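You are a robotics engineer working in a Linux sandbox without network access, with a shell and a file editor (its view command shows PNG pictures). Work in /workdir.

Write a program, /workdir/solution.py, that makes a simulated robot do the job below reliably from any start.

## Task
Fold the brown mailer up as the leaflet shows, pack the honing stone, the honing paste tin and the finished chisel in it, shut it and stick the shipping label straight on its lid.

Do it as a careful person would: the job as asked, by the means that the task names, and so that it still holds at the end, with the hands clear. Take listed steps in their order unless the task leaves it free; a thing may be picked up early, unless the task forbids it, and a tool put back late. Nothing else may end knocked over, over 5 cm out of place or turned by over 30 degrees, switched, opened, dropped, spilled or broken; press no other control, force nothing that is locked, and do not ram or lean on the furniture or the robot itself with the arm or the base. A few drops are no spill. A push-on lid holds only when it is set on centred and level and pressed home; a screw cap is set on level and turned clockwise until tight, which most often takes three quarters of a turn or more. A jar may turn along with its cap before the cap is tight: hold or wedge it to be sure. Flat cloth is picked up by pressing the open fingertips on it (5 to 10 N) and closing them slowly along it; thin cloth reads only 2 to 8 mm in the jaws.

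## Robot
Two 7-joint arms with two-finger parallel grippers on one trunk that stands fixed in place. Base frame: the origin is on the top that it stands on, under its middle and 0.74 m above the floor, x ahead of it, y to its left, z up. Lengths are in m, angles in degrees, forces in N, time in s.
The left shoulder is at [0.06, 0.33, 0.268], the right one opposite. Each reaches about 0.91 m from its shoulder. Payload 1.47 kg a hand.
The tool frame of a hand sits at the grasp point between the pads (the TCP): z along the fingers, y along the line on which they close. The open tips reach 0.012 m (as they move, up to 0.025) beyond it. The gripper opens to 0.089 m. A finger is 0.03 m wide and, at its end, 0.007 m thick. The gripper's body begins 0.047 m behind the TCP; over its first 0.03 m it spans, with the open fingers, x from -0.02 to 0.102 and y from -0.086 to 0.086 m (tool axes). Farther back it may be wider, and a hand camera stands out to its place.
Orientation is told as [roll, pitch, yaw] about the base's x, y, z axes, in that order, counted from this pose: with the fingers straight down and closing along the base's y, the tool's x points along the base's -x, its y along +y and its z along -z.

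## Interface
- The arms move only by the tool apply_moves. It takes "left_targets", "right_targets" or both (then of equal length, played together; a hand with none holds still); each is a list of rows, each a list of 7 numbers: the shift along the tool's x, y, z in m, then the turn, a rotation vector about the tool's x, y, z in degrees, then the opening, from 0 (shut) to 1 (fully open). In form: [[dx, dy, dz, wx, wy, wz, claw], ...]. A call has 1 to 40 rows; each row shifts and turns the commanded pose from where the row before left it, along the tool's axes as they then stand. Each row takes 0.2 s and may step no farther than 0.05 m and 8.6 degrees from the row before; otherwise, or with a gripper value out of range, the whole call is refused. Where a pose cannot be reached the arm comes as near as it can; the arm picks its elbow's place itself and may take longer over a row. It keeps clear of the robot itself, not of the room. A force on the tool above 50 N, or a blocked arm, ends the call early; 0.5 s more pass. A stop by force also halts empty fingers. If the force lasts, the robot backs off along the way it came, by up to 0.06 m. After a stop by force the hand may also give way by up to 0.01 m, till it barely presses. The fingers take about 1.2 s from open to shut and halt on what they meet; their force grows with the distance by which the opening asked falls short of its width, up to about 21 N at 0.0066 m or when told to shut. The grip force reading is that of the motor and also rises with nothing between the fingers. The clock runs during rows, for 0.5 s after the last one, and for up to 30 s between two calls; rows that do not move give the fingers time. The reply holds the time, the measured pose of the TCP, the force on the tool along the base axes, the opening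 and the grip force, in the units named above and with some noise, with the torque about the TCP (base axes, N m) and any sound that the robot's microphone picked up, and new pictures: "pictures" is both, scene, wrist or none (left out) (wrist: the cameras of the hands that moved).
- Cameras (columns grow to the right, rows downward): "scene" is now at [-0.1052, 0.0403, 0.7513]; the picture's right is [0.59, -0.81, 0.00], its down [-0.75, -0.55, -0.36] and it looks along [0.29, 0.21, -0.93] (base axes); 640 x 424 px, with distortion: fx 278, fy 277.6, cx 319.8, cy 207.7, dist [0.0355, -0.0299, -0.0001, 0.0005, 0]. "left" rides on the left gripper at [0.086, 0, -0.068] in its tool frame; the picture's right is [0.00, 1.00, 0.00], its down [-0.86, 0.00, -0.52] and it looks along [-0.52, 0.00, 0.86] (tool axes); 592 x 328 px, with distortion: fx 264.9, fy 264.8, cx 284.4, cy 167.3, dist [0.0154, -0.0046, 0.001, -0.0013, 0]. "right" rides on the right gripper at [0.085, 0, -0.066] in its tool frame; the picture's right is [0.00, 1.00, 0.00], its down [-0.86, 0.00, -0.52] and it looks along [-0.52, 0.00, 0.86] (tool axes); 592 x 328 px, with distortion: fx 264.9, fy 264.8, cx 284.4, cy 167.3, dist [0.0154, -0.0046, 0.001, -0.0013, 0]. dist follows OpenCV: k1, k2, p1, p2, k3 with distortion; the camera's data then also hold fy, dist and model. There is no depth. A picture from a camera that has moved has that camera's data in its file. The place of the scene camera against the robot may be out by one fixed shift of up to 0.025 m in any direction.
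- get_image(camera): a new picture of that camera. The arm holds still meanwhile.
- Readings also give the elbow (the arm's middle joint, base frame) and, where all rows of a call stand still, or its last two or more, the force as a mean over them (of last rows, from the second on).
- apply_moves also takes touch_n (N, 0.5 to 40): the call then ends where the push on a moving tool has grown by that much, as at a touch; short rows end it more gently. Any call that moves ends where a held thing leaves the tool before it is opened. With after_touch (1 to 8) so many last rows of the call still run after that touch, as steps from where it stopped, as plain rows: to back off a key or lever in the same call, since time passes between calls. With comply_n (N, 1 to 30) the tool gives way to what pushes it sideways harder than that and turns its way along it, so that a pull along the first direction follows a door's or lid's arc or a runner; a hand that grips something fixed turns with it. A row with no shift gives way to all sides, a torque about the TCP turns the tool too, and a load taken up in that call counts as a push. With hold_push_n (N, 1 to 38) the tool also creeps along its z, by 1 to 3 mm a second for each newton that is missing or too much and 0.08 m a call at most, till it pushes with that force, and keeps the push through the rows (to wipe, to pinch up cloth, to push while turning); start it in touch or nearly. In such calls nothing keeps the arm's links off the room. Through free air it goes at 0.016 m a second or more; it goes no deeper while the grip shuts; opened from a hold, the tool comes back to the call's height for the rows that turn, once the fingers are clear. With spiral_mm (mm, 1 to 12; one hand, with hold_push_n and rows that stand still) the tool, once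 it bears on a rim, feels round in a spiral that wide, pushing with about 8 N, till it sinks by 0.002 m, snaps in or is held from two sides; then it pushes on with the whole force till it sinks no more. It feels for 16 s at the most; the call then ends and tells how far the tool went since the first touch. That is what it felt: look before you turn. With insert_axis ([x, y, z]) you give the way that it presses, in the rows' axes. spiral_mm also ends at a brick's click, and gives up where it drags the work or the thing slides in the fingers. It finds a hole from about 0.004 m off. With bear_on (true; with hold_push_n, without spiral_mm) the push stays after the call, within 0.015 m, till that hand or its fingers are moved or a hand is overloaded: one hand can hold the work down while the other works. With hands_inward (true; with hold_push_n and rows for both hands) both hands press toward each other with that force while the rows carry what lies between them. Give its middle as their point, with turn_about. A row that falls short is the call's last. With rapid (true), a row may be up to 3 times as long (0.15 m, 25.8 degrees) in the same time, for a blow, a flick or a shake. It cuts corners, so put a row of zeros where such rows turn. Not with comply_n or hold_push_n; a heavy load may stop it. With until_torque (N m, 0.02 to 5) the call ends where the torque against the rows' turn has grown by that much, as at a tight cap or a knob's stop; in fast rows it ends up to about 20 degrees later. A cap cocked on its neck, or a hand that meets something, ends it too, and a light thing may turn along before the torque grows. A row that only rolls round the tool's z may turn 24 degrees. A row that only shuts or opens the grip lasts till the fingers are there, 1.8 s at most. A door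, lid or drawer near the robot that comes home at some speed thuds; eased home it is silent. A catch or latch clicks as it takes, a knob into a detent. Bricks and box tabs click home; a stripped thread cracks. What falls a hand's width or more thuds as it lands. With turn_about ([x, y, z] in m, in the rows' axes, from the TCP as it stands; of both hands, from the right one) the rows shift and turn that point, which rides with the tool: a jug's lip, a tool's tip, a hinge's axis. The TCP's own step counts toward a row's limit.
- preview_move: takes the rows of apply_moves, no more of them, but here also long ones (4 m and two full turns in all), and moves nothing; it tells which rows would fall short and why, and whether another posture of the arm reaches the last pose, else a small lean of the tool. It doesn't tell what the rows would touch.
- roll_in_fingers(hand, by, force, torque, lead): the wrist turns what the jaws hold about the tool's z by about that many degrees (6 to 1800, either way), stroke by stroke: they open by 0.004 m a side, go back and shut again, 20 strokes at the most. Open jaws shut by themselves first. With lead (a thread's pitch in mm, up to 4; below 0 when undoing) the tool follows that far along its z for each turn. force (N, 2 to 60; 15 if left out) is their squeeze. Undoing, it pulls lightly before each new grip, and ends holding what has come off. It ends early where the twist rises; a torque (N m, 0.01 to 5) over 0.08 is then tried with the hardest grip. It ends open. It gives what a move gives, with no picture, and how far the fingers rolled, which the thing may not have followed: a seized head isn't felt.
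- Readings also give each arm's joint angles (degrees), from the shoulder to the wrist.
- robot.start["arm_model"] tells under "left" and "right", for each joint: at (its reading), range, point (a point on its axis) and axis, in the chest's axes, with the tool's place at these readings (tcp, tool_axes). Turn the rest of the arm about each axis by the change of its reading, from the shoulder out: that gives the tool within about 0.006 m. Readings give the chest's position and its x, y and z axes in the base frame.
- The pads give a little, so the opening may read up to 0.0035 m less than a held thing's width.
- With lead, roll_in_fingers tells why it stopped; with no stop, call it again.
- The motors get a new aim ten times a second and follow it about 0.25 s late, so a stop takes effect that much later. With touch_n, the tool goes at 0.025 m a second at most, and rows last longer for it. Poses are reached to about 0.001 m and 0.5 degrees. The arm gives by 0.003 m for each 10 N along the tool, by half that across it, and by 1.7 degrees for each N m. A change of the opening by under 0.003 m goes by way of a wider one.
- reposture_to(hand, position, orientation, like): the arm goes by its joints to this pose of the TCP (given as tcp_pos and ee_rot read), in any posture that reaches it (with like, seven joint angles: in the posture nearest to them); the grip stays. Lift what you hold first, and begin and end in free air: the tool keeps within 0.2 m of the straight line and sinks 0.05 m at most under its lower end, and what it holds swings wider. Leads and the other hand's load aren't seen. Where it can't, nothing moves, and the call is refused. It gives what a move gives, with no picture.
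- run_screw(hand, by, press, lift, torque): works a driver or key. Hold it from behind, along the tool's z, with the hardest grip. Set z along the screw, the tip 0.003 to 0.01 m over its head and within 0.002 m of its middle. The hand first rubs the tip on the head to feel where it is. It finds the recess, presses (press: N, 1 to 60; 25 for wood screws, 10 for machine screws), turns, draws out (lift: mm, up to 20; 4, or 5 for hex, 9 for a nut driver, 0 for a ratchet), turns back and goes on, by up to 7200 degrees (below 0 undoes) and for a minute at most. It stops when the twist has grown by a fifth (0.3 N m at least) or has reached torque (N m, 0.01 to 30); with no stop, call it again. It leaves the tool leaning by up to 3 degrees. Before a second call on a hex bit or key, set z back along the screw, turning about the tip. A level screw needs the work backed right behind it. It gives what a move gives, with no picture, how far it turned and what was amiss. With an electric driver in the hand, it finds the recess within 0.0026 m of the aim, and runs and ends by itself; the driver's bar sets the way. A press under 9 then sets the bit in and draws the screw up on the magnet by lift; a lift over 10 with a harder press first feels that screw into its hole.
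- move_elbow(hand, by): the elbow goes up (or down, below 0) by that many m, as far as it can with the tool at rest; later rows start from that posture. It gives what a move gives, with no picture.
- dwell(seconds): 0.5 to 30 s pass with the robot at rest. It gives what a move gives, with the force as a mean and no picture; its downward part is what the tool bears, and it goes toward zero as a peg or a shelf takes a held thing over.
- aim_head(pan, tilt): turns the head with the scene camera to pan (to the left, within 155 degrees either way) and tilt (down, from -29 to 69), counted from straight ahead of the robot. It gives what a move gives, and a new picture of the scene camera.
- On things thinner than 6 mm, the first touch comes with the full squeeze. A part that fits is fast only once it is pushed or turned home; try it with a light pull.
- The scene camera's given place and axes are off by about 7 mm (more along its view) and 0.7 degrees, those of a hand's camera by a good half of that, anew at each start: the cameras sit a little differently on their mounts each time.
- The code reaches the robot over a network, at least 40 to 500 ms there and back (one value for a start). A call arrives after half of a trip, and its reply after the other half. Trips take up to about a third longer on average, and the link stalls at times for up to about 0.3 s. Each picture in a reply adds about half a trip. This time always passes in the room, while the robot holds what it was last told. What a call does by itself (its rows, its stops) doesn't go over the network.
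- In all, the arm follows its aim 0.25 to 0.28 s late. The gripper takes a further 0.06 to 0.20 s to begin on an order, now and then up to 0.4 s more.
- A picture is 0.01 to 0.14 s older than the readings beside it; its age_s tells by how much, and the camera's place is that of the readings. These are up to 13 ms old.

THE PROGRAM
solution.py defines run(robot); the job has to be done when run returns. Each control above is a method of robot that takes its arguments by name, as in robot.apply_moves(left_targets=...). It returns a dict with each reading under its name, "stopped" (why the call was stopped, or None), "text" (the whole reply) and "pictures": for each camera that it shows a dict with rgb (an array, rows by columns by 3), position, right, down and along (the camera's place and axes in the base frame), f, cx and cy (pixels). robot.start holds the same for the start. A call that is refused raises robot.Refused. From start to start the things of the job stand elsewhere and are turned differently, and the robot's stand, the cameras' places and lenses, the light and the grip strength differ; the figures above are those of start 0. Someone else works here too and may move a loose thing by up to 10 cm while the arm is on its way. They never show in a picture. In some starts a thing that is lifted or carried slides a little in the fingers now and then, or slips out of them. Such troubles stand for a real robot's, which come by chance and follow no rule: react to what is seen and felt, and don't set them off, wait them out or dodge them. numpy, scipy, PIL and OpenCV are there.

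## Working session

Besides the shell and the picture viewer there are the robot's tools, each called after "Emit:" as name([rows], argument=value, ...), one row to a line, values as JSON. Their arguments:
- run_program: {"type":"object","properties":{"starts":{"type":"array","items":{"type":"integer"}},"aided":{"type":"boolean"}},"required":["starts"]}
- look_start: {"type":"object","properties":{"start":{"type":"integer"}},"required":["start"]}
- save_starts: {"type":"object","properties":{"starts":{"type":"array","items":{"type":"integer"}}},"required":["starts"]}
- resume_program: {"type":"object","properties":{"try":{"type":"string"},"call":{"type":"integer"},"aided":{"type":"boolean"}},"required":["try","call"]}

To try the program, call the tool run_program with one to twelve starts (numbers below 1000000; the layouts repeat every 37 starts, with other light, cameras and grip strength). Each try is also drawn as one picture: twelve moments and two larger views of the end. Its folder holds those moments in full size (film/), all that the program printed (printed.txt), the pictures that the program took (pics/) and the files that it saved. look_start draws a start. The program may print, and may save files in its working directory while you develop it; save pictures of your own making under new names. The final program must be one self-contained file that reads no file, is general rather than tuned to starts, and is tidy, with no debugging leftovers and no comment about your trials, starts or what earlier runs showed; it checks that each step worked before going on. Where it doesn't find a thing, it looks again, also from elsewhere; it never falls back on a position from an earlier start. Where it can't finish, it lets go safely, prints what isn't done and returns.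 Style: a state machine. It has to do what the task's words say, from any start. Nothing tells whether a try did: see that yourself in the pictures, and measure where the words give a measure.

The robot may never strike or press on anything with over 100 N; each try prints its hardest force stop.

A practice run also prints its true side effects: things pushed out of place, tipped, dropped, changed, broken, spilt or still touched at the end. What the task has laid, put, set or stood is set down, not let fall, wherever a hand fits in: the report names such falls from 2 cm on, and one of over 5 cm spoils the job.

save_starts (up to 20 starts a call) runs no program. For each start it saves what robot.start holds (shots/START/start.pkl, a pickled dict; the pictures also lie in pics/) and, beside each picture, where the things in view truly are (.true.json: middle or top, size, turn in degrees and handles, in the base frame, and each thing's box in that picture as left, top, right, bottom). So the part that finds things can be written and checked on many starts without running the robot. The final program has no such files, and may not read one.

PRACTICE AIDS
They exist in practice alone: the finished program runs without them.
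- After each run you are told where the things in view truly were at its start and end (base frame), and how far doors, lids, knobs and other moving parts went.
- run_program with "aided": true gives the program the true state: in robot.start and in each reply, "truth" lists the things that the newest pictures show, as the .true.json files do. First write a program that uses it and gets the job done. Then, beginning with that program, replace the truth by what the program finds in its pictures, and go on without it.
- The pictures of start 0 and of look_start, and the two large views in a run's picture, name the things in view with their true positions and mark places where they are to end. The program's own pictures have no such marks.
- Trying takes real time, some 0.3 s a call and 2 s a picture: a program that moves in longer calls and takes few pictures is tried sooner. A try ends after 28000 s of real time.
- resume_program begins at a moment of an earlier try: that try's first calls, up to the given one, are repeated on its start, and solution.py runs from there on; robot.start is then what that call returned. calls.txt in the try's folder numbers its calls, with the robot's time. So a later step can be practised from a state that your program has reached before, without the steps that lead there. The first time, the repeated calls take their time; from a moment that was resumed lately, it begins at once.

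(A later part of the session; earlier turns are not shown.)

```bash
cd /workdir; cat src/e_fold.py src/f_room.py
```

```text
# ---------------------------------------------------------------- folding

EAR_SET = 74                        # an ear that rests at this fold lets its side come up
ROLLED_WIDTH = 0.0112               # of a side between the fingers, with its tabs in their slots
SEATED_HEIGHT = 0.0695              # of the fingertips on a side that is home


class Folding:
    """The steps of the leaflet up to the open tray."""

    def pry(self, hand, crease, outward):
        """Bends up the front wall as it lies flat: the flank of the shut fingers presses on its cut edge and takes it along."""
        rig = self.rig
        self.reach(hand, "edge", tip_at(crease + (WALL + 0.021) * outward + 0.011 * UP, tool_axes(outward), 0), back=0.03)
        rig.shift(hand, -0.0135 * UP, touch_n=2, step=0.004)
        floor = rig.pose(hand)[0][2]
        for _ in range(6):
            before = rig.pose(hand)[0]
            hover = rig.aim[hand][0] + (floor + 0.0004 - before[2]) * UP
            felt = rig.move(hand, [(hover,), (hover - 0.009 * outward,)], touch_n=2.5, step=0.002)
            if felt and (before - rig.pose(hand)[0]) @ outward < 0.0012:
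                break
        else:
            raise Failed("the edge of the card was not felt")
        for force in (8, 13):
            rig.push(hand, STILL * 3, -outward - 0.2 * UP, force)
        seated = rig.aim[hand][0] - arc(outward, 0, WALL)
        rig.push(hand, [(seated + arc(outward, a, WALL),) for a in np.linspace(4, 40, 10)], -arc(outward, 13, 1), 13)
        rig.shift(hand, arc(outward, 0, WALL + 0.012) - arc(outward, 40, WALL) * vec(1, 1, 0), step=0.015)

    def raise_front_wall(self):
        rig, side = self.rig, self.front_side
        hand, holder = near_hand(side), near_hand(-side)
        self.stand_by(hand)
        self.hold_down(holder, "base", on_base(self.box, side, self.base_lean), 26, 6 * self.box.x)
        box = self.look()
        if box.folds["front"] < 10:
            self.pry(hand, box.on("base", FRONT, 0.028 * side), box.x)
            box = self.look({"front": 16})
            if box.folds["front"] < 8:
                raise Failed("the front wall did not come up")
        way = scoop_path(box, side)
        self.reach(hand, "front wall", way[0], 0.3)
        rig.move(hand, way[1:2] + STILL, step=0.005)
        rig.move(hand, way[2:], step=0.01)
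        rig.move(hand, [on_front_wall(box, side, 65, 0.2)], step=0.004)
        rig.set_grip(hand, 0)
        if rig.width(hand) < 0.0015:
            raise Failed("the front wall was not caught")
        self.let_go(holder)
        rig.shift(holder, -0.05 * side * box.y + 0.06 * UP)
        rig.move(hand, [on_front_wall(box, side, angle) for angle in (72, 80, 88, 95, 102, 94, 86, 78, 70, 65)])
        self.look({"front": 65})

    def start_back_wall(self):
        """Breaks the back crease: the base is tipped up by its front wall while the lid is held flat."""
        rig, side = self.rig, self.front_side
        hand, holder = near_hand(side), near_hand(-side)
        self.stand_by(holder)
        if not self.holds(hand, "front wall"):
            self.grasp(hand, "front wall", on_front_wall(self.box, side, self.box.folds["front"], 0.4))
            rig.move(hand, [on_front_wall(self.box, side, 65)])
            self.look({"front": 65})
        self.bring("walls", side)
        box = self.box
        self.reach(holder, "lid", backed(on_flat_lid(box, -side), 0.015), back=0.2)
        rig.move(holder, [on_flat_lid(box, -side)], step=0.005)
        rig.move(hand, [base_lifted(box, side, tilt) for tilt in (*np.linspace(0, 90, 16), *np.linspace(90, 42, 7))])
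        self.let_go(holder)
        rig.move(hand, [base_lifted(box, side, tilt) for tilt in np.linspace(42, 0, 7)])
        self.let_go(hand)
        self.look(STARTED)

    def hold_blank(self):
        """Holds the blank down by one side. Gives that side and the free hand."""
        self.bring("walls")
        side = self.places["walls"][1]
        if not self.holds(near_hand(side), "side"):
            self.stand_by(near_hand(-side))
            self.hold_down(near_hand(side), "side", on_flat_side(self.look(), side), 18)
        self.look()
        return side, near_hand(-side)

    def crease_front_wall(self):
        """Lays the wall right over and presses its crease, so that it stays upright."""
        side, hand = self.hold_blank()
        rig, way = self.rig, front_path(self.box, side)
        self.reach(hand, "wall", way[0])
        rig.move(hand, way[:-1], step=0.015)
        for force in (20, 27, 31, 35, 38):
            short = way[-1][0] - rig.pose(hand)[0]
            if short[2] > -0.002:
                break
            rig.push(hand, STILL * 4, short * vec(1, 1, 0) + 2 * short[2] * UP, force)
        rig.move(hand, way[-2:4:-1])
        self.stand_by(hand)
        self.look(both_sides({"front": 90, "front ear": -34}))

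    def raise_back_wall(self):
        side, hand = self.hold_blank()
        rig, box = self.rig, self.box
        way = back_path(box, side)
        self.reach(hand, "wall", way[0], back=0.03)
        rig.move(hand, way[:21], step=0.02)
        rig.move(hand, way[21:], step=0.01)
        rig.move(hand, way[20:3:-1], step=0.03)
        self.let_go(other(hand))
        rig.shift(hand, -0.02 * box.x)
        self.box = box.folded({"back": 70})
        self.stand_by(other(hand), hand)
        self.look({"back": 70, "lid": 5})

    def fold_ears(self, side):
        rig, hand = self.rig, near_hand(side)
        self.bring(("ears", side), -side)
        for end, name in ((-1, ("back ear", side)), (1, ("front ear", side))):
            if self.box.folds[name] < EAR_SET:
                way = ear_path(self.box, end, side)
                self.reach(hand, "ear", backed(way[0], 0.05), back=0.065)
                rig.move(hand, way + STILL, step=0.02)
                rig.move(hand, way[:-10:-1])
                self.let_go(hand)
                self.look({name: 88, "back": 55})

    def take_back_ear(self, side):
        """Draws the back wall upright by that ear."""
        rig, hand, box = self.rig, near_hand(side), self.box
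        self.grasp(hand, "back ear", on_back_ear(box, side, box.folds["back"], 0.33), 0.33)
        rig.move(hand, [on_back_ear(box, side, back) for back in np.linspace(box.folds["back"], 84, 7)])
        self.look({"back": 84})

    def bend_lid_back(self, side):
        """Makes room above the tray."""
        hand, way = near_hand(side), lid_back_path(self.box, side)
        self.reach(hand, "lid", way[0], back=0.04)
        self.rig.move(hand, way + way[-2::-1], step=0.03)
        self.let_go(hand)
        self.look({"lid": -14})

    def fold_side(self, side):
        """The other hand holds the back wall upright for the first side, and the first side for the second."""
        rig, hand, holder = self.rig, near_hand(side), near_hand(-side)
        self.bring("sides")
        if not self.holds(holder, "side wall"):
            self.stand_by(hand, holder)
            self.look()
            if self.is_rolled(-side):
                self.grasp(holder, "side wall", on_side_wall(self.box, -side, 0.35))
            else:
                self.take_back_ear(-side)
        if self.is_rolled(-side) and self.box.folds["lid"] > -7:
            self.bend_lid_back(side)
        box = self.box
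        way = side_path(box, side)
        if box.folds["outer", side] < 15:
            below = under_side(box, side)
            self.reach(hand, "side", (below[0] + 0.03 * side * box.y + 0.004 * UP, *below[1:]))
            lift = [turned(rig.aim[holder], box.on("base", 0, -side * SIDE), turn(side * box.x, tilt)) for tilt in np.linspace(0, 10, 6)]
            rig.move(holder, lift)
            rig.move(hand, [below], step=0.015)
            rig.together({holder: lift[::-1], hand: [(below[0] + (way[0][0] - below[0]) * part,) for part in np.linspace(0, 1, 6) ** 2]})
        else:
            first = int(np.clip((box.folds["outer", side] - 30) / 7.3, 0, 6))
            way[:first] = way[first:first + 1] * first
            self.reach(hand, "side", way[0])
        rig.move(hand, way[:11], step=0.02)
        self.engage(hand, "side", 0.72, 0.08)
        box = self.look({("outer", side): 89, ("top", side): 10, ("inner", side): 10})
        way = side_path(box, side)
        if rig.move(hand, way[11:], step=0.015, touch_n=18):
            raise Failed("a side would not roll in")
        shut = on_side_wall(box, side)
        rig.move(hand, [(way[-1][0] + (shut[0] - way[-1][0]) * part, None, way[-1][2] * (1 - part))
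                        for part in (0.2, 0.4, 0.6, 0.8, 1)] + STILL * 3)
        self.engage(hand, "side wall", 0.3, 0.075)
        for force in (8, 14, 20):
            if rig.width(hand) > ROLLED_WIDTH:
                rig.push(hand, STILL * 6, side * box.y, force)
        if rig.width(hand) > ROLLED_WIDTH:
            raise Failed("the tabs of a side did not reach their slots")
        self.box = box.folded({("outer", side): 90, ("top", side): 74, ("inner", side): 106})
        if not self.is_rolled(-side):
            self.let_go(holder)
        self.look()

    def is_rolled(self, side):
        return self.box.folds["outer", side] > 80 and self.box.folds["top", side] + self.box.folds["inner", side] > 160

    def hold_tray(self, side):
        """Presses on the top of that side, which also takes its tabs home."""
        hand = near_hand(side)
        self.bring("lid")
        if not self.holds(hand, "side top"):
            if not self.holds(other(hand), "side wall") and not self.holds(other(hand), "side top"):
                self.stand_by(other(hand))
            self.let_go(hand)
            self.hold_down(hand, "side top", on_side_top(self.look(), side), 22)
            if self.rig.tip(hand)[2] > SEATED_HEIGHT:
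                raise Failed("a side would not go home")
            self.box = self.box.folded({("top", side): 84, ("inner", side): 95})
            self.stand_by(other(hand))
        return self.look()

    def fold_wing(self, side):
        rig, hand, box = self.rig, near_hand(side), self.hold_tray(-side)
        name, upright = ("wing", side), 90 - box.folds["back"]
        if box.folds[name] < 45:
            self.grasp(hand, "wing", on_wing(box, side, (box.folds["lid"] + upright) / 2, box.folds[name], 0.55))
            rig.move(hand, [on_wing(box, side, upright, angle)
                            for angle in (*np.linspace(box.folds[name], 125, 17), *np.linspace(125, 68, 8))])
            self.let_go(hand)
            box = self.look({name: 64, "lid": -4})
        way = pinch_path(box, side)
        self.reach(hand, "wing", (way[0][0] + 0.03 * side * box.y, *way[0][1:]), 0.6, 0.03)
        rig.move(hand, way + STILL * 4, step=0.01)
        rig.move(hand, way[:1:-1] + [(way[0][0] + 0.02 * side * box.y,)])
        self.box = box.folded({name: 87})
        self.stand_by(hand)
        self.look({name: 87, "lid": -6})

    def fold_tuck(self):
        side = self.places["lid"][1]
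        rig, hand, box = self.rig, near_hand(side), self.hold_tray(-side)
        lid, tuck = box.folds["lid"], box.folds["tuck"]
        self.grasp(hand, "tuck", on_tuck(box, side, lid, tuck + (90 - box.folds["back"] - lid) / 2, 0.6))
        rig.move(hand, [on_tuck(box, side, *at) for at in (*keyframes([(lid, tuck + 10), (-48, 55), (-52, 104)], 15),
                                                          *keyframes([(-52, 104), (-20, 55)], 6))])
        self.box = box.folded({"lid": -17, "tuck": 52})
        self.stand_by(hand, other(hand))
        self.look({"lid": -17, "tuck": 52})


# ---------------------------------------------------------------- finding room on the table

def stage_poses(stage, side, front_side, label_side):
    """For a mailer at the origin: the mailer, the points of it that must be on the table, and the most
    telling moments of that stage, each with the waypoints of one hand or both."""
    own, far, flat = near_hand(side), near_hand(-side), Mailer((0, 0), 0)
    if stage == "walls":
        box, holder = flat.folded(STARTED), on_flat_side(flat, side)
        moments = [{near_hand(front_side): base_lifted(flat, front_side, tilt), near_hand(-front_side): on_flat_lid(flat, -front_side)}
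                   for tilt in (0, 90)]
        moments += [{own: holder, far: pose} for pose in front_path(box, side)[::16] + back_path(box, side)[::8]]
        return flat.folded({"front": 65}), [(0.025, 0.19 * side), (0.03, 0)], moments
    if stage == "sides":
        box, tray = flat.folded(EARS_IN), flat.folded(TRAY)
        moments = [{far: on_back_ear(box, -side, 55, 0.33)}]
        moments += [{far: on_back_ear(box, -side, 84), own: pose} for pose in [under_side(box, side)] + side_path(box, side)[18::18]]
        moments += [{own: on_side_wall(box, side), far: pose} for pose in
                    [under_side(box, -side)] + side_path(box, -side)[18::18] + lid_back_path(tray, -side)[::8]]
        return box, [(0.02, 0.1), (0.02, -0.1)], moments
    if stage == "lid":
        box = flat.folded(TRAY)
        moments = [{near_hand(-wing): on_side_top(box, -wing), near_hand(wing): pose} for wing in SIDES for pose in
                   (on_wing(box, wing, 0, 0), on_wing(box, wing, 6, 125), pinch_path(box.folded({("wing", wing): 64}), wing)[0])]
        moments += [{far: on_side_top(box, -side), own: on_tuck(box, side, *at)} for at in ((-6, 0), (-52, 104))]
        return box, [(0.035, 0.105), (0.035, -0.105)], moments
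    if stage == "finish":
        box = flat.folded(OPEN)
        moments = [{own: lowering_path(box, side)[0]}]
        moments += [{far: backstop(box, -side, 0.02), own: pose} for pose in (lowering_path(box, side)[-1], on_lid(box, side, 0, 12, 0.65))]
        moments += [{near_hand(label_side): laying_path(box, label_side)[-1], near_hand(-label_side): on_laid_label(box, -label_side)}]
        return box, [(0.05, 0.06), (0.05, -0.06)], moments
    box = flat.folded(WALLS_UP)
    moments = [{far: holding(box, -side, 89), own: pose} for pose in ear_path(box, -1, side)[::7] + ear_path(box, 1, side)[::21]]
    return box, [(0.03, 0)], moments


STAGES = {"walls": SIDES, ("ears", 1): (1,), ("ears", -1): (-1,), "sides": SIDES, "lid": SIDES, "finish": SIDES}


def placed(points, poses):
    """Points of a mailer at the origin, for each pose (x, y, facing) of it."""
    turns = Rotation.from_euler("z", poses[:, 2:], degrees=True).as_matrix()
    return points @ turns.transpose(0, 2, 1) + (poses * vec(1, 1, 0))[:, None]


class Room:
    """Works out where on the table each stage of the work is done, and where things can wait."""

    def feeder_points(self):
        centre, facing = self.feeder
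        top = spread(np.array([(0.05, 0.06), (0.05, -0.06), (-0.095, -0.06), (-0.095, 0.06)]), 0.015)
        return np.vstack([np.c_[top, np.full(len(top), z)] for z in (0, -0.035, -0.07)]) @ turn(UP, facing).T + centre

    def standing_points(self):
        points = self.box.points()
        return points[points[:, 2] > 0.01]

    def note_obstacles(self):
        self.rig.keep_off(self.box.points(), self.feeder_points(), *(item.points() for item in self.items.values()))

    def awkwardness(self, hand, waypoints, about, margin):
        """A cost for each waypoint, which is nought where the arm is at ease and has room; and the arm's balls."""
        arm = self.rig.arms[hand]
        joints, off = arm.natural(np.array([pose[0] for pose in waypoints]), np.array([pose[1] for pose in waypoints]))
        centres, radii = balls = arm.balls(joints, waypoints[0][2])
        gaps = (about.query(centres[:, :-UPPER_ARM_BALLS], distance_upper_bound=0.1)[0] - radii[:-UPPER_ARM_BALLS]).min(1)
        ease, wrist, elbow = arm.ease(joints, balls), np.degrees(joints[:, 5]), np.degrees(joints[:, 3])
        costs = 10 * (off > 0.003) + 3 * np.maximum(0, 0.06 - ease) + 40 * np.maximum(0, 0.012 - ease) + 40 * np.maximum(0, margin - gaps)
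        return costs + 0.01 * np.maximum(0, 15 - wrist) + 0.004 * np.maximum(0, 70 - elbow), balls

    def rate(self, stage, side, poses):
        """For each pose of the mailer: how awkward that stage would be there, and the points that it takes up
        just above the table."""
        box, feet, moments = stage_poses(stage, side, self.front_side, self.label_side)
        about, card = spatial.cKDTree(np.vstack([TRUNK, LEAFLET, self.feeder_points()])), box.points(0.03)
        turns = Rotation.from_euler("z", poses[:, 2:], degrees=True).as_matrix()
        costs = 40 * np.maximum(0, placed(np.c_[feet, np.zeros(len(feet))], poses)[..., 0].max(1) - self.table[0])
        costs += 40 * np.maximum(0, 0.015 - self.feeder_tree.query(placed(card, poses), distance_upper_bound=0.1)[0].min(1))
        costs += 12 * np.maximum(0, 0.01 - trunk_gap(placed(card, poses)).min(1))
        low, worst = [card[card[:, 2] < 0.035]], np.zeros(len(poses))
        for moment in moments:
            balls = []
            for hand, (place, axes, grip) in moment.items():
                cost, hull = self.awkwardness(hand, [(at[0], rotation @ axes, grip) for at, rotation in zip(placed(place[None], poses), turns)],
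                                              about, 0.015)
                worst, fingers = np.maximum(worst, cost), place + hand_points(grip)[::7] @ axes.T
                balls.append(hull)
                low.append(fingers[fingers[:, 2] < 0.035])
            if len(balls) == 2:
                worst = np.maximum(worst, 30 * np.maximum(0, 0.003 - balls_gap(*balls)))
        return costs + worst, np.vstack(low)

    def plan_places(self):
        """Picks the hands that start on the front wall and take the label, then a place and a side for each stage."""
        box, fixed = self.box, spatial.cKDTree(np.vstack([TRUNK, LEAFLET]))
        self.feeder_tree = spatial.cKDTree(self.feeder_points())
        reaching = {side: self.awkwardness(near_hand(side), [on_label(self.label, side, 5, 0, 0.2, out) for out in (0, 0.05)], fixed, 0.01)
                    for side in SIDES}
        self.label_side = min(SIDES, key=lambda side: reaching[side][0].max() - 0.05 * side)
        self.front_side, self.base_lean = min(((side, lean) for side in SIDES for lean in (0, 8, 14, 20, 26)), key=lambda way: self.rate_start(*way))
        poses = np.array([(x, y, facing) for x in min(self.table[0] - 0.03, 0.39) - vec(0, 0.025, 0.05, 0.08)
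                          for y in np.arange(-0.24, 0.21, 0.04) if self.table[1] + 0.15 < y < self.table[2] - 0.15
                          for facing in range(-30, 31, 10)])
        items = spatial.cKDTree(np.vstack([item.points()[:, :2] for item in self.items.values()]))
        blank, last, self.zones = Mailer((0, 0), 0, {"front": 65}).points(0.04), vec(*box.centre[:2], box.facing), {}
        for stage, sides in STAGES.items():
            costs, lows = zip(*(self.rate(stage, side, poses) for side in sides))
            costs = np.array(costs) + 0.001 * np.abs(poses[:, 2])
            costs += np.linalg.norm((poses - last) * vec(1, 1, 0.002), axis=1) * 0.5
            costs += (np.abs(poses - last).max(1) > 0.001) * (0.25 if stage in ("lid", "finish") else 0.02)
            swept = blank if stage not in ("lid", "finish") else lows[0]
            swept = np.concatenate([placed(swept, last + (poses - last) * part) for part in (0.33, 0.67)], 1)
            narrow = min(0.015, self.feeder_tree.query(placed(blank, last[None]))[0].min() - 0.002)
            costs += 40 * np.maximum(0, narrow - self.feeder_tree.query(swept, distance_upper_bound=0.1)[0].min(1))
            costs += [3 * np.clip(0.02 - items.query(placed(low, poses)[..., :2], distance_upper_bound=0.1)[0].min(1), 0, 0.01) for low in lows]
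            if stage == "finish":
                hull = reaching[self.label_side][1]
                card = placed(Mailer((0, 0), 0, SHUT).points(0.03), poses), np.zeros(1)
                costs += 30 * np.maximum(0, 0.02 - balls_gap(card, (hull[0].reshape(-1, 3), np.tile(hull[1], 2))))
            side, best = np.unravel_index(costs.argmin(), costs.shape)
            self.costs[stage] = costs.min()
            last = poses[best]
            self.places[stage] = Mailer(last[:2], last[2]), sides[side]
            self.zones[stage] = np.vstack([placed(lows[side], last[None])[0], swept[best]])[:, :2]

    def rate_start(self, side, lean):
        """How awkward it would be to raise the front wall with the hand of that side, the other leaning that much."""
        box, about = self.box, spatial.cKDTree(np.vstack([TRUNK, LEAFLET, self.feeder_points()]))
        edge = tip_at(box.at(FRONT + 0.055, 0.028 * side, 0.04), tool_axes(box.x), 0)
        work, balls = self.awkwardness(near_hand(side), [edge, on_front_wall(box, side, 65)], about, 0.01)
        hold, hull = self.awkwardness(near_hand(-side), [on_base(box, side, lean)], about, 0.01)
        return work.max() + hold[0] + 30 * max(0, 0.003 - balls_gap(balls, hull).min()) + 0.012 * lean - 0.1 * side * box.centre[1]

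    def zone(self, stages):
        """What the mailer takes up now, and with the fingers in these stages."""
        front = self.box.folded({"front": 0}).at(FRONT + WALL + 0.02, np.linspace(-0.09, 0.09, 7)[:, None])
        return spatial.cKDTree(np.vstack([self.box.points()[:, :2], front[:, :2] if self.box.folds["front"] < 35 else np.zeros((0, 2)),
                                          *(self.zones[stage] for stage in stages)]))

    def in_the_way(self, stages):
        """The name of an item that lies in the way of these stages, or None."""
        zone = self.zone(stages)
        gaps = {name: zone.query(item.points()[:, :2])[0].min() for name, item in self.items.items()}
        return min(gaps, key=gaps.get) if min(gaps.values()) < 0.017 else None

    def depots(self, item):
        """Free places for an item: on the table, and clear of the work that is left and of everything else."""
        zone = self.zone(self.stages_left())
        rest = spatial.cKDTree(np.vstack([self.feeder_points()] + [thing.points() for thing in self.items.values() if thing.name != item.name])[:, :2])
        poses = np.array([(x, y, facing) for x in np.arange(0.06, self.table[0], 0.025) for y in np.arange(self.table[1], self.table[2], 0.025)
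                          for facing in range(0, 360, 45)])
        points = placed(Item(item.name, (0, 0, 0), 0).points(), poses)
        free = ((points[..., 0] < self.table[0] - 0.012) & (points[..., 1] > self.table[1] + 0.012) & (points[..., 1] < self.table[2] - 0.012)
                & (trunk_gap(points) > 0.02)).all(1)
        poses, points = poses[free], points[free, :, :2]
        room = np.minimum(zone.query(points, distance_upper_bound=0.1)[0].min(1) - 0.032, rest.query(points, distance_upper_bound=0.1)[0].min(1) - 0.04)
        poses = poses[room > 0]
        return [Item(item.name, (x, y, 0), facing) for x, y, facing in poses[::len(poses) // 300 + 1]]
```

```bash
cd /workdir; cat src/g_pack.py src/h_label.py src/i_seeing.py src/k_job.py
```

```text
# ---------------------------------------------------------------- packing and shutting

STONE, TIN, CHISEL = ITEMS = "honing stone", "honing paste tin", "finished chisel"
SIZES = {STONE: (0.1, 0.028, 0.017), TIN: (0.051, 0.051, 0.018), CHISEL: (0.17, 0.024, 0.02)}
BERTHS = {STONE: (0.004, -0.044), TIN: (-0.031, 0.032), CHISEL: (0.008, 0.0)}       # where their middles are set down
HANDLE = 0.025                      # from the chisel's middle back to where its handle is held
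TIP_HEIGHT = 0.007                  # of the fingertips over the foot of what they hold


class Item:
    """One of the things to pack: the middle of its foot, and the heading of its length (the chisel's blade)."""

    def __init__(self, name, centre, facing):
        self.name, self.centre, self.facing = name, vec(*centre), facing
        self.along, (self.length, self.width, self.height) = level(facing), SIZES[name]

    def points(self):
        rim = [self.width / 2 * level(a) for a in range(0, 360, 45)] if self.name == TIN else [
            x * self.length * self.along + y * self.width * np.cross(UP, self.along)
            for x in np.linspace(-0.5, 0.5, 9) for y in (-0.5, 0.5)]
        return self.centre + rim + self.height * UP

    def grip(self, camera, lean, spare=0.0):
        """A hand on it, with its camera toward that heading and leaning that way."""
        spot = self.centre - HANDLE * self.along * (self.name == CHISEL) - 0.008 * sin(lean) * level(camera)
        tip = spot + max(TIP_HEIGHT, 0.004 + 0.015 * sin(abs(lean))) * UP
        place, axes, snug = tip_at(tip, tool_axes(level(camera), level(camera), lean), self.width / SPAN)
        return place, axes, snug + spare

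    def cameras(self):
        return range(0, 360, 30) if self.name == TIN else (self.facing, self.facing + 180)


def berthed(box, name, facing):
    return Item(name, box.at(*BERTHS[name], CARD), box.facing + facing)


class Packing:
    """Puts the three things into the tray and shuts the lid."""

    def grip_costs(self, hand, waypoints, name, others=()):
        """How awkward each of these grips on that item is, among the rest."""
        about = [TRUNK, LEAFLET, self.feeder_points(), *others]
        costs = self.awkwardness(hand, waypoints, spatial.cKDTree(np.vstack(about)), 0.004)[0]
        rest = spatial.cKDTree(np.vstack([item.points() for item in self.items.values() if item.name != name]))
        fingers = hand_points(waypoints[0][2])[::3]
        return costs + [40 * max(0, 0.005 - rest.query(place + fingers @ axes.T)[0].min()) for place, axes, _ in waypoints]

    def plan_packing(self, item):
        """The best way to take an item straight to its berth: cost, hand, both grips and the berth."""
        box, lean, options = self.box, 10 * (item.name == TIN), []
        for camera in item.cameras():
            for facing in (90, -90) if item.name == STONE else (90,):
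                goal = berthed(box, item.name, facing)
                laid = box.facing if item.name == TIN else goal.facing + camera - item.facing
                options.append((item.grip(camera, lean, 0.28), goal.grip(laid, lean, 0.1), goal))
        plans = []
        for hand in HANDS:
            costs = self.grip_costs(hand, [option[0] for option in options], item.name, [box.points()])
            costs += self.awkwardness(hand, [option[1] for option in options], spatial.cKDTree(TRUNK), 0.004)[0]
            plans.append((costs.min() + 0.03 * (hand == "left"), hand, *options[costs.argmin()]))
        return min(plans, key=lambda plan: plan[0])

    def plan_shifting(self, item):
        """The best way to take an item to a place where it is out of the way and easy to take up again."""
        options = [(camera, lean) for camera in item.cameras() for lean in (0, 15, -15, 28, -30, -45)]
        plans = []
        for hand in HANDS:
            costs = self.grip_costs(hand, [item.grip(*option, 0.28) for option in options], item.name, [self.standing_points()])
            costs += [0.004 * abs(lean) for _, lean in options]
            camera, lean = options[costs.argmin()]
            depots = self.depots(item)
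            if not depots:
                continue
            laid = [depot.grip(depot.facing + camera - item.facing, lean, 0.15) for depot in depots]
            again = np.min([self.awkwardness(who, [depot.grip(depot.facing + way, 0, 0.28) for depot in depots],
                                             spatial.cKDTree(TRUNK), 0.01)[0] for who in HANDS for way in (0, 180)], axis=0)
            total = costs.min() + again + self.awkwardness(hand, laid, spatial.cKDTree(TRUNK), 0.01)[0]
            total += [0.3 * np.linalg.norm(depot.centre - item.centre) for depot in depots]
            plans.append((total.min(), hand, item.grip(camera, lean, 0.28), laid[total.argmin()], depots[total.argmin()]))
        if not plans:
            raise Failed("there is no free place for the " + item.name)
        return min(plans, key=lambda plan: plan[0])

    def take(self, name, planner):
        """Takes an item up, following it if it is moved meanwhile. Gives the hand, and where hand and item are to go."""
        rig = self.rig
        for _ in range(5):
            item = self.items[name]
            _, hand, (place, axes, grip), laid, goal = planner(item)
            self.stand_by(other(hand))
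            self.reach(hand, "air", (place + 0.045 * UP, axes, grip), back=0.03)
            seen = self.find(name, hand)
            if np.linalg.norm(seen.points() - item.points(), axis=1).max() > 0.012 and name != TIN or \
                    np.linalg.norm(seen.centre - item.centre) > 0.012:
                continue
            shift, swing = seen.centre - item.centre, turn(UP, (name != TIN) * wrap(seen.facing - item.facing, 180))
            place, axes = turned((place + shift, axes), seen.centre, swing)
            rig.move(hand, [(place + 0.024 * UP, axes)])
            if not rig.move(hand, [(place,)], step=0.005, touch_n=4):
                self.engage(hand, name, grip, 0.05)
                rig.set_grip(hand, 0)
                if abs(rig.width(hand) - item.width) < 0.007:
                    rig.load[hand] = (seen.points() - seen.height / 2 * UP - place) @ axes
                    del self.items[name]
                    self.note_obstacles()
                    rig.shift(hand, 0.035 * UP, carrying=True)
                    return hand, laid, goal
            self.let_go(hand)
            self.find(name, hand)
        raise Failed("the " + name + " could not be taken up")

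    def set_down(self, hand, waypoint, goal):
        rig, (place, _, grip) = self.rig, waypoint
        rig.move(hand, [(place + 0.014 * UP,)], step=0.03, carrying=True)
        rig.move(hand, [(place - 0.004 * UP,)], step=0.004, touch_n=3, carrying=True)
        rig.set_grip(hand, grip)
        rig.load[hand] = np.zeros((0, 3))
        self.engage(hand, "air", back=0.02)
        rig.shift(hand, 0.04 * UP, step=0.02)
        self.items[goal.name] = goal

    def shift_aside(self, name):
        hand, laid, goal = self.take(name, self.plan_shifting)
        self.rig.travel(hand, (laid[0] + 0.035 * UP, laid[1], 0), carrying=True)
        self.set_down(hand, laid, goal)
        self.find(name, hand)

    def pack(self, name):
        rig = self.rig
        self.bring("finish")
        self.stand_by(*self.busy)
        if self.plan_packing(self.items[name])[0] > 0.5:
            return self.shift_aside(name)
        hand, (place, axes, grip), goal = self.take(name, self.plan_packing)
        forward = (0.04 - BERTHS[name][0]) * self.box.x
        rig.travel(hand, (place + forward + 0.085 * UP, axes, 0), carrying=True)
        rig.move(hand, [(place + 0.08 * UP,)], step=0.03, carrying=True)
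        self.set_down(hand, (place, axes, grip), goal)
        rig.move(hand, [(place + forward + 0.08 * UP,)])
        self.find(name, hand)
        self.look()

    def push_stone_back(self):
        """Makes room for the chisel."""
        rig, box = self.rig, self.box
        hand = next(iter(self.busy), near_hand(box.centre[1]))
        y, axes = box.local(self.items[STONE].centre)[1] + 0.004, tool_axes(box.x)
        self.stand_by(other(hand))
        self.reach(hand, "air", tip_at(box.at(0.039, y, 0.09), axes, 0.3), back=0.02)
        rig.move(hand, [tip_at(box.at(0.039, y, 0.03), axes, 0.3)])
        rig.move(hand, [tip_at(box.at(x, y, 0.01), axes, 0.3) for x in (0.039, -0.014)], step=0.012)
        rig.move(hand, [tip_at(box.at(x, y, z), axes, 0.3) for x, z in ((-0.005, 0.012), (0.035, 0.09))])
        self.items[STONE] = Item(STONE, box.at(-0.043, y - 0.004, CARD), box.facing + 90)
        self.find(STONE, hand)

    def shut(self):
        """One fingertip leads the tuck down behind the front wall; the other comes to bear on the lid and takes it home."""
        self.bring("finish")
        rig, side = self.rig, self.places["finish"][1]
        hand, stop = near_hand(side), near_hand(-side)
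        self.stand_by(hand, stop)
        box = self.look()
        place, axes, grip = backstop(box, -side, 0.025)
        rig.travel(stop, (place - 0.2 * side * box.y + 0.04 * UP, axes, grip))
        way = lowering_path(box, side)
        self.reach(hand, "tuck", way[0])
        rig.move(hand, way, step=0.025)
        self.engage(stop, "back wall", back=0.08)
        rig.move(stop, [(place - 0.05 * side * box.y,), (place,)])
        rig.move(stop, [backstop(box, -side, 0)], step=0.006)
        box = self.look({"back": 86, "lid": 38, "tuck": 77}).folded({"back": 90})
        way = tuck_path(box, side, [(58, 80, 14), (43, 99, 21), (31, 109, 30), (20, 103, 28)], 16)
        rig.move(hand, way[1:11], step=0.02)
        if rig.move(hand, way[11:], step=0.01, touch_n=15):
            raise Failed("the tuck met the front wall")
        rig.move(hand, [on_lid(box, side, *at) for at in keyframes([(20, 28, 0.47), (18, 18, 0.65), (10, 14, 0.65)], 7)], step=0.01)
        rig.move(hand, [on_lid(box, side, -4, 12, 0.65)], step=0.004, touch_n=14)
        self.let_go(hand)
        rig.move(stop, [backstop(box, -side, 0.015)])
        self.let_go(stop)
        self.box = box.folded(SHUT)
        self.note_obstacles()
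        self.stand_by(hand, stop)
        self.look({name: SHUT[name] for name in ("back", "lid", "tuck")})


# ---------------------------------------------------------------- the label

LABEL, LABEL_HEIGHT = 0.1, 0.075
BEND = LABEL / 6                    # from the label's middle to where its gripped end bends
BITE = 0.0183                       # from there to the fingertips
CORNER = 0.042                      # from its middle line to the fingers' middle
LABEL_SPOT = (-0.003, 0.025)        # where its middle belongs on the lid
LID_TOP = 0.0645


def on_label(label, side, pitch, roll=0.0, grip=0.0, out=0.0):
    """The hand of that side at a corner of the label's free end. The label is given by its middle and heading."""
    centre, ahead = label[0], level(label[1])
    aside = side * np.cross(UP, ahead)
    tip = centre + BEND * ahead + CORNER * aside + arc(ahead, pitch, BITE + out) + 0.0008 * UP
    return turned(tip_at(tip, tool_axes(aside, ahead, 90 - pitch), grip), centre + BEND * aside, turn(side * ahead, roll))


def laying_path(box, side):
    """The label's far edge meets the lid first; then the rest is lowered on to it."""
    edge = box.at(LABEL_SPOT[0] - LABEL / 2, LABEL_SPOT[1] + side * CORNER, LID_TOP + 0.001)
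    return [tip_at(edge + arc(box.x, chord, reach), tool_axes(side * box.y, box.x, 90 - pitch), 0) for chord, pitch, reach in
            keyframes([(76, 70, 0.085), (55, 58, 0.085), (32, 48, 0.0842), (8.3, 40, 0.0816)], 16)]


def on_laid_label(box, side):
    """The hand of that side, as it keeps the label down while the other one lets go."""
    return tip_at(box.at(LABEL_SPOT[0] - 0.017, LABEL_SPOT[1] + 0.005 * side, LID_TOP),
                  tool_axes(side * box.y, side * box.y - 0.6 * box.x, 15), 0)


class Labelling:
    """Takes the label off its feeder and sticks it on the lid."""

    def take_label(self):
        """Peels it from one corner."""
        rig, side = self.rig, self.label_side
        hand = near_hand(side)
        self.stand_by(other(hand))
        self.let_go(hand)
        rig.travel(hand, view(self.label[0], self.label[1], 0.2, 45))
        label = self.find_label(hand)
        place, axes, grip = on_label(label, side, 5, grip=0.2, out=0.035)
        self.reach(hand, "label", (place + 0.025 * UP + 0.01 * level(label[1]), axes, grip), 0.2)
        rig.move(hand, [(place - 0.003 * UP,), on_label(label, side, 5, grip=0.2)], step=0.015)
        rig.set_grip(hand, 0)
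        rig.move(hand, [on_label(label, side, *at) for at in ((12, 4), (18, 10), (22, 18))] + STILL, swing=3)
        place, axes, _ = on_label(label, side, 25)
        if rig.move(hand, [(place + 0.025 * UP, axes)], step=0.004, touch_n=8):
            raise Failed("the label would not peel")
        rig.move(hand, [(place + 0.12 * UP, on_label(label, side, 45)[1])], step=0.02)
        rig.load[hand] = np.array([(x, 0, z) for x in (-0.08, -0.04, 0) for z in (0.06, 0.1)])

    def stick_label(self):
        rig, side = self.rig, self.label_side
        hand, helper = near_hand(side), near_hand(-side)
        self.take_label()
        box = self.look()
        way = laying_path(box, side)
        rig.travel(hand, (way[0][0] + 0.03 * UP, *way[0][1:]))
        self.find_label(hand)
        rig.move(hand, way[:1] + STILL * 2, step=0.005)
        rig.move(hand, way[1:], step=0.008)
        rig.load[hand] = np.zeros((0, 3))
        self.hold_down(helper, "label", on_laid_label(box, -side), 12)
        rig.set_grip(hand, 0.08)
        rig.shift(hand, 0.032 * box.x + 0.008 * UP, step=0.004)
        rig.shift(hand, 0.04 * box.x + 0.06 * UP)
        self.let_go(helper)
        self.stand_by(hand)
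        self.find_label(hand)
        self.label_state = "laid"

    def press_label(self):
        """Dabs it all over, so that no part of it can be pushed into a fold."""
        rig, box = self.rig, self.box
        hand = near_hand(-self.label_side)
        self.stand_by(other(hand))
        axes, rows = tool_axes(box.x), (-1, 0, 1)
        spots = [self.label[0] * vec(1, 1, 0) + LABEL / 3 * (row * box.x + place * (1 - 2 * (row % 2)) * box.y) + LID_TOP * UP
                 for row in rows for place in rows]
        self.reach(hand, "label", tip_at(spots[0] + 0.02 * UP, axes, 0))
        for spot in spots:
            rig.move(hand, [(rig.aim[hand][0] + 0.012 * UP,), tip_at(spot + 0.007 * UP, axes, 0)])
            rig.shift(hand, -0.017 * UP, step=0.003, touch_n=9)
        self.let_go(hand)
        self.stand_by(hand)
        self.label_state = "pressed"
        self.find_label(hand)
        self.look()
class Seeing:
    MOST_TRIES = 2
    def begin(self, name): pass


# ---------------------------------------------------------------- the job

class Job(Handling, Seeing, Room, Folding, Packing, Labelling):
    """A state machine: what the cameras show of the mailer and the things decides the next step."""

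    def __init__(self, robot):
        self.rig = Rig(robot)
        self.busy, self.items, self.places, self.costs, self.tries = {}, {}, {}, {}, {}
        self.box = self.label = self.feeder = self.table = None
        self.label_state = "on its feeder"

    def stages_left(self):
        folds, stages = self.box.folds, list(STAGES)
        if all(self.is_rolled(side) for side in SIDES):
            return stages[4:] if folds["tuck"] < 38 else stages[5:]
        if all(folds[ear, side] >= EAR_SET for ear in ("front ear", "back ear") for side in SIDES):
            return stages[3:]
        return stages[1:] if folds["front"] > 78 and folds["back"] > 45 else stages

    def is_packed(self, name):
        return (np.abs(self.box.local(self.items[name].centre)[:2]) < (0.055, 0.095)).all()

    def next_step(self):
        """The step that is due, with its arguments, or None when the job is done."""
        if not self.places:
            return (self.survey,)
        folds, stages = self.box.folds, self.stages_left()
        if len(stages) > 1 and not any(self.holds(hand, "side wall") for hand in HANDS):
            name = self.in_the_way(stages)
            if name:
                return self.shift_aside, name
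        if stages[0] == "walls":
            return (self.raise_front_wall if folds["front"] < 35 else self.start_back_wall if folds["back"] < 18
                    else self.crease_front_wall if folds["front"] <= 78 else self.raise_back_wall,)
        if stages[0] == ("ears", 1):
            return self.fold_ears, next(side for side in SIDES if min(folds["front ear", side], folds["back ear", side]) < EAR_SET)
        first = self.places["sides"][1]
        if stages[0] == "sides":
            return self.fold_side, -first if self.is_rolled(first) else first
        if folds["lid"] < 80:
            last = self.places["lid"][1]
            for side in (-last, last):
                if folds["wing", side] < 78:
                    return self.fold_wing, side
            if stages[0] == "lid":
                return (self.fold_tuck,)
            for name in ITEMS:
                if not self.is_packed(name):
                    blocked = name == CHISEL and self.box.local(self.items[STONE].centre)[0] > -0.034
                    return (self.push_stone_back,) if blocked else (self.pack, name)
            return (self.shut,)
        return {"on its feeder": (self.stick_label,), "laid": (self.press_label,), "pressed": None}[self.label_state]

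    def run(self):
        while step := self.next_step():
            name = (step[0].__name__, *step[1:])
            self.tries[name] = self.tries.get(name, 0) + 1
            if self.tries[name] > self.MOST_TRIES:
                print("not done:", *name)
                break
            try:
                self.begin(name)
                step[0](*step[1:])
            except Failed as trouble:
                print("trouble:", trouble)
                self.recover()
        self.stand_by(*HANDS)

    def recover(self):
        self.let_go(*reversed(self.busy))
        self.stand_by(*HANDS)
        self.look()
```

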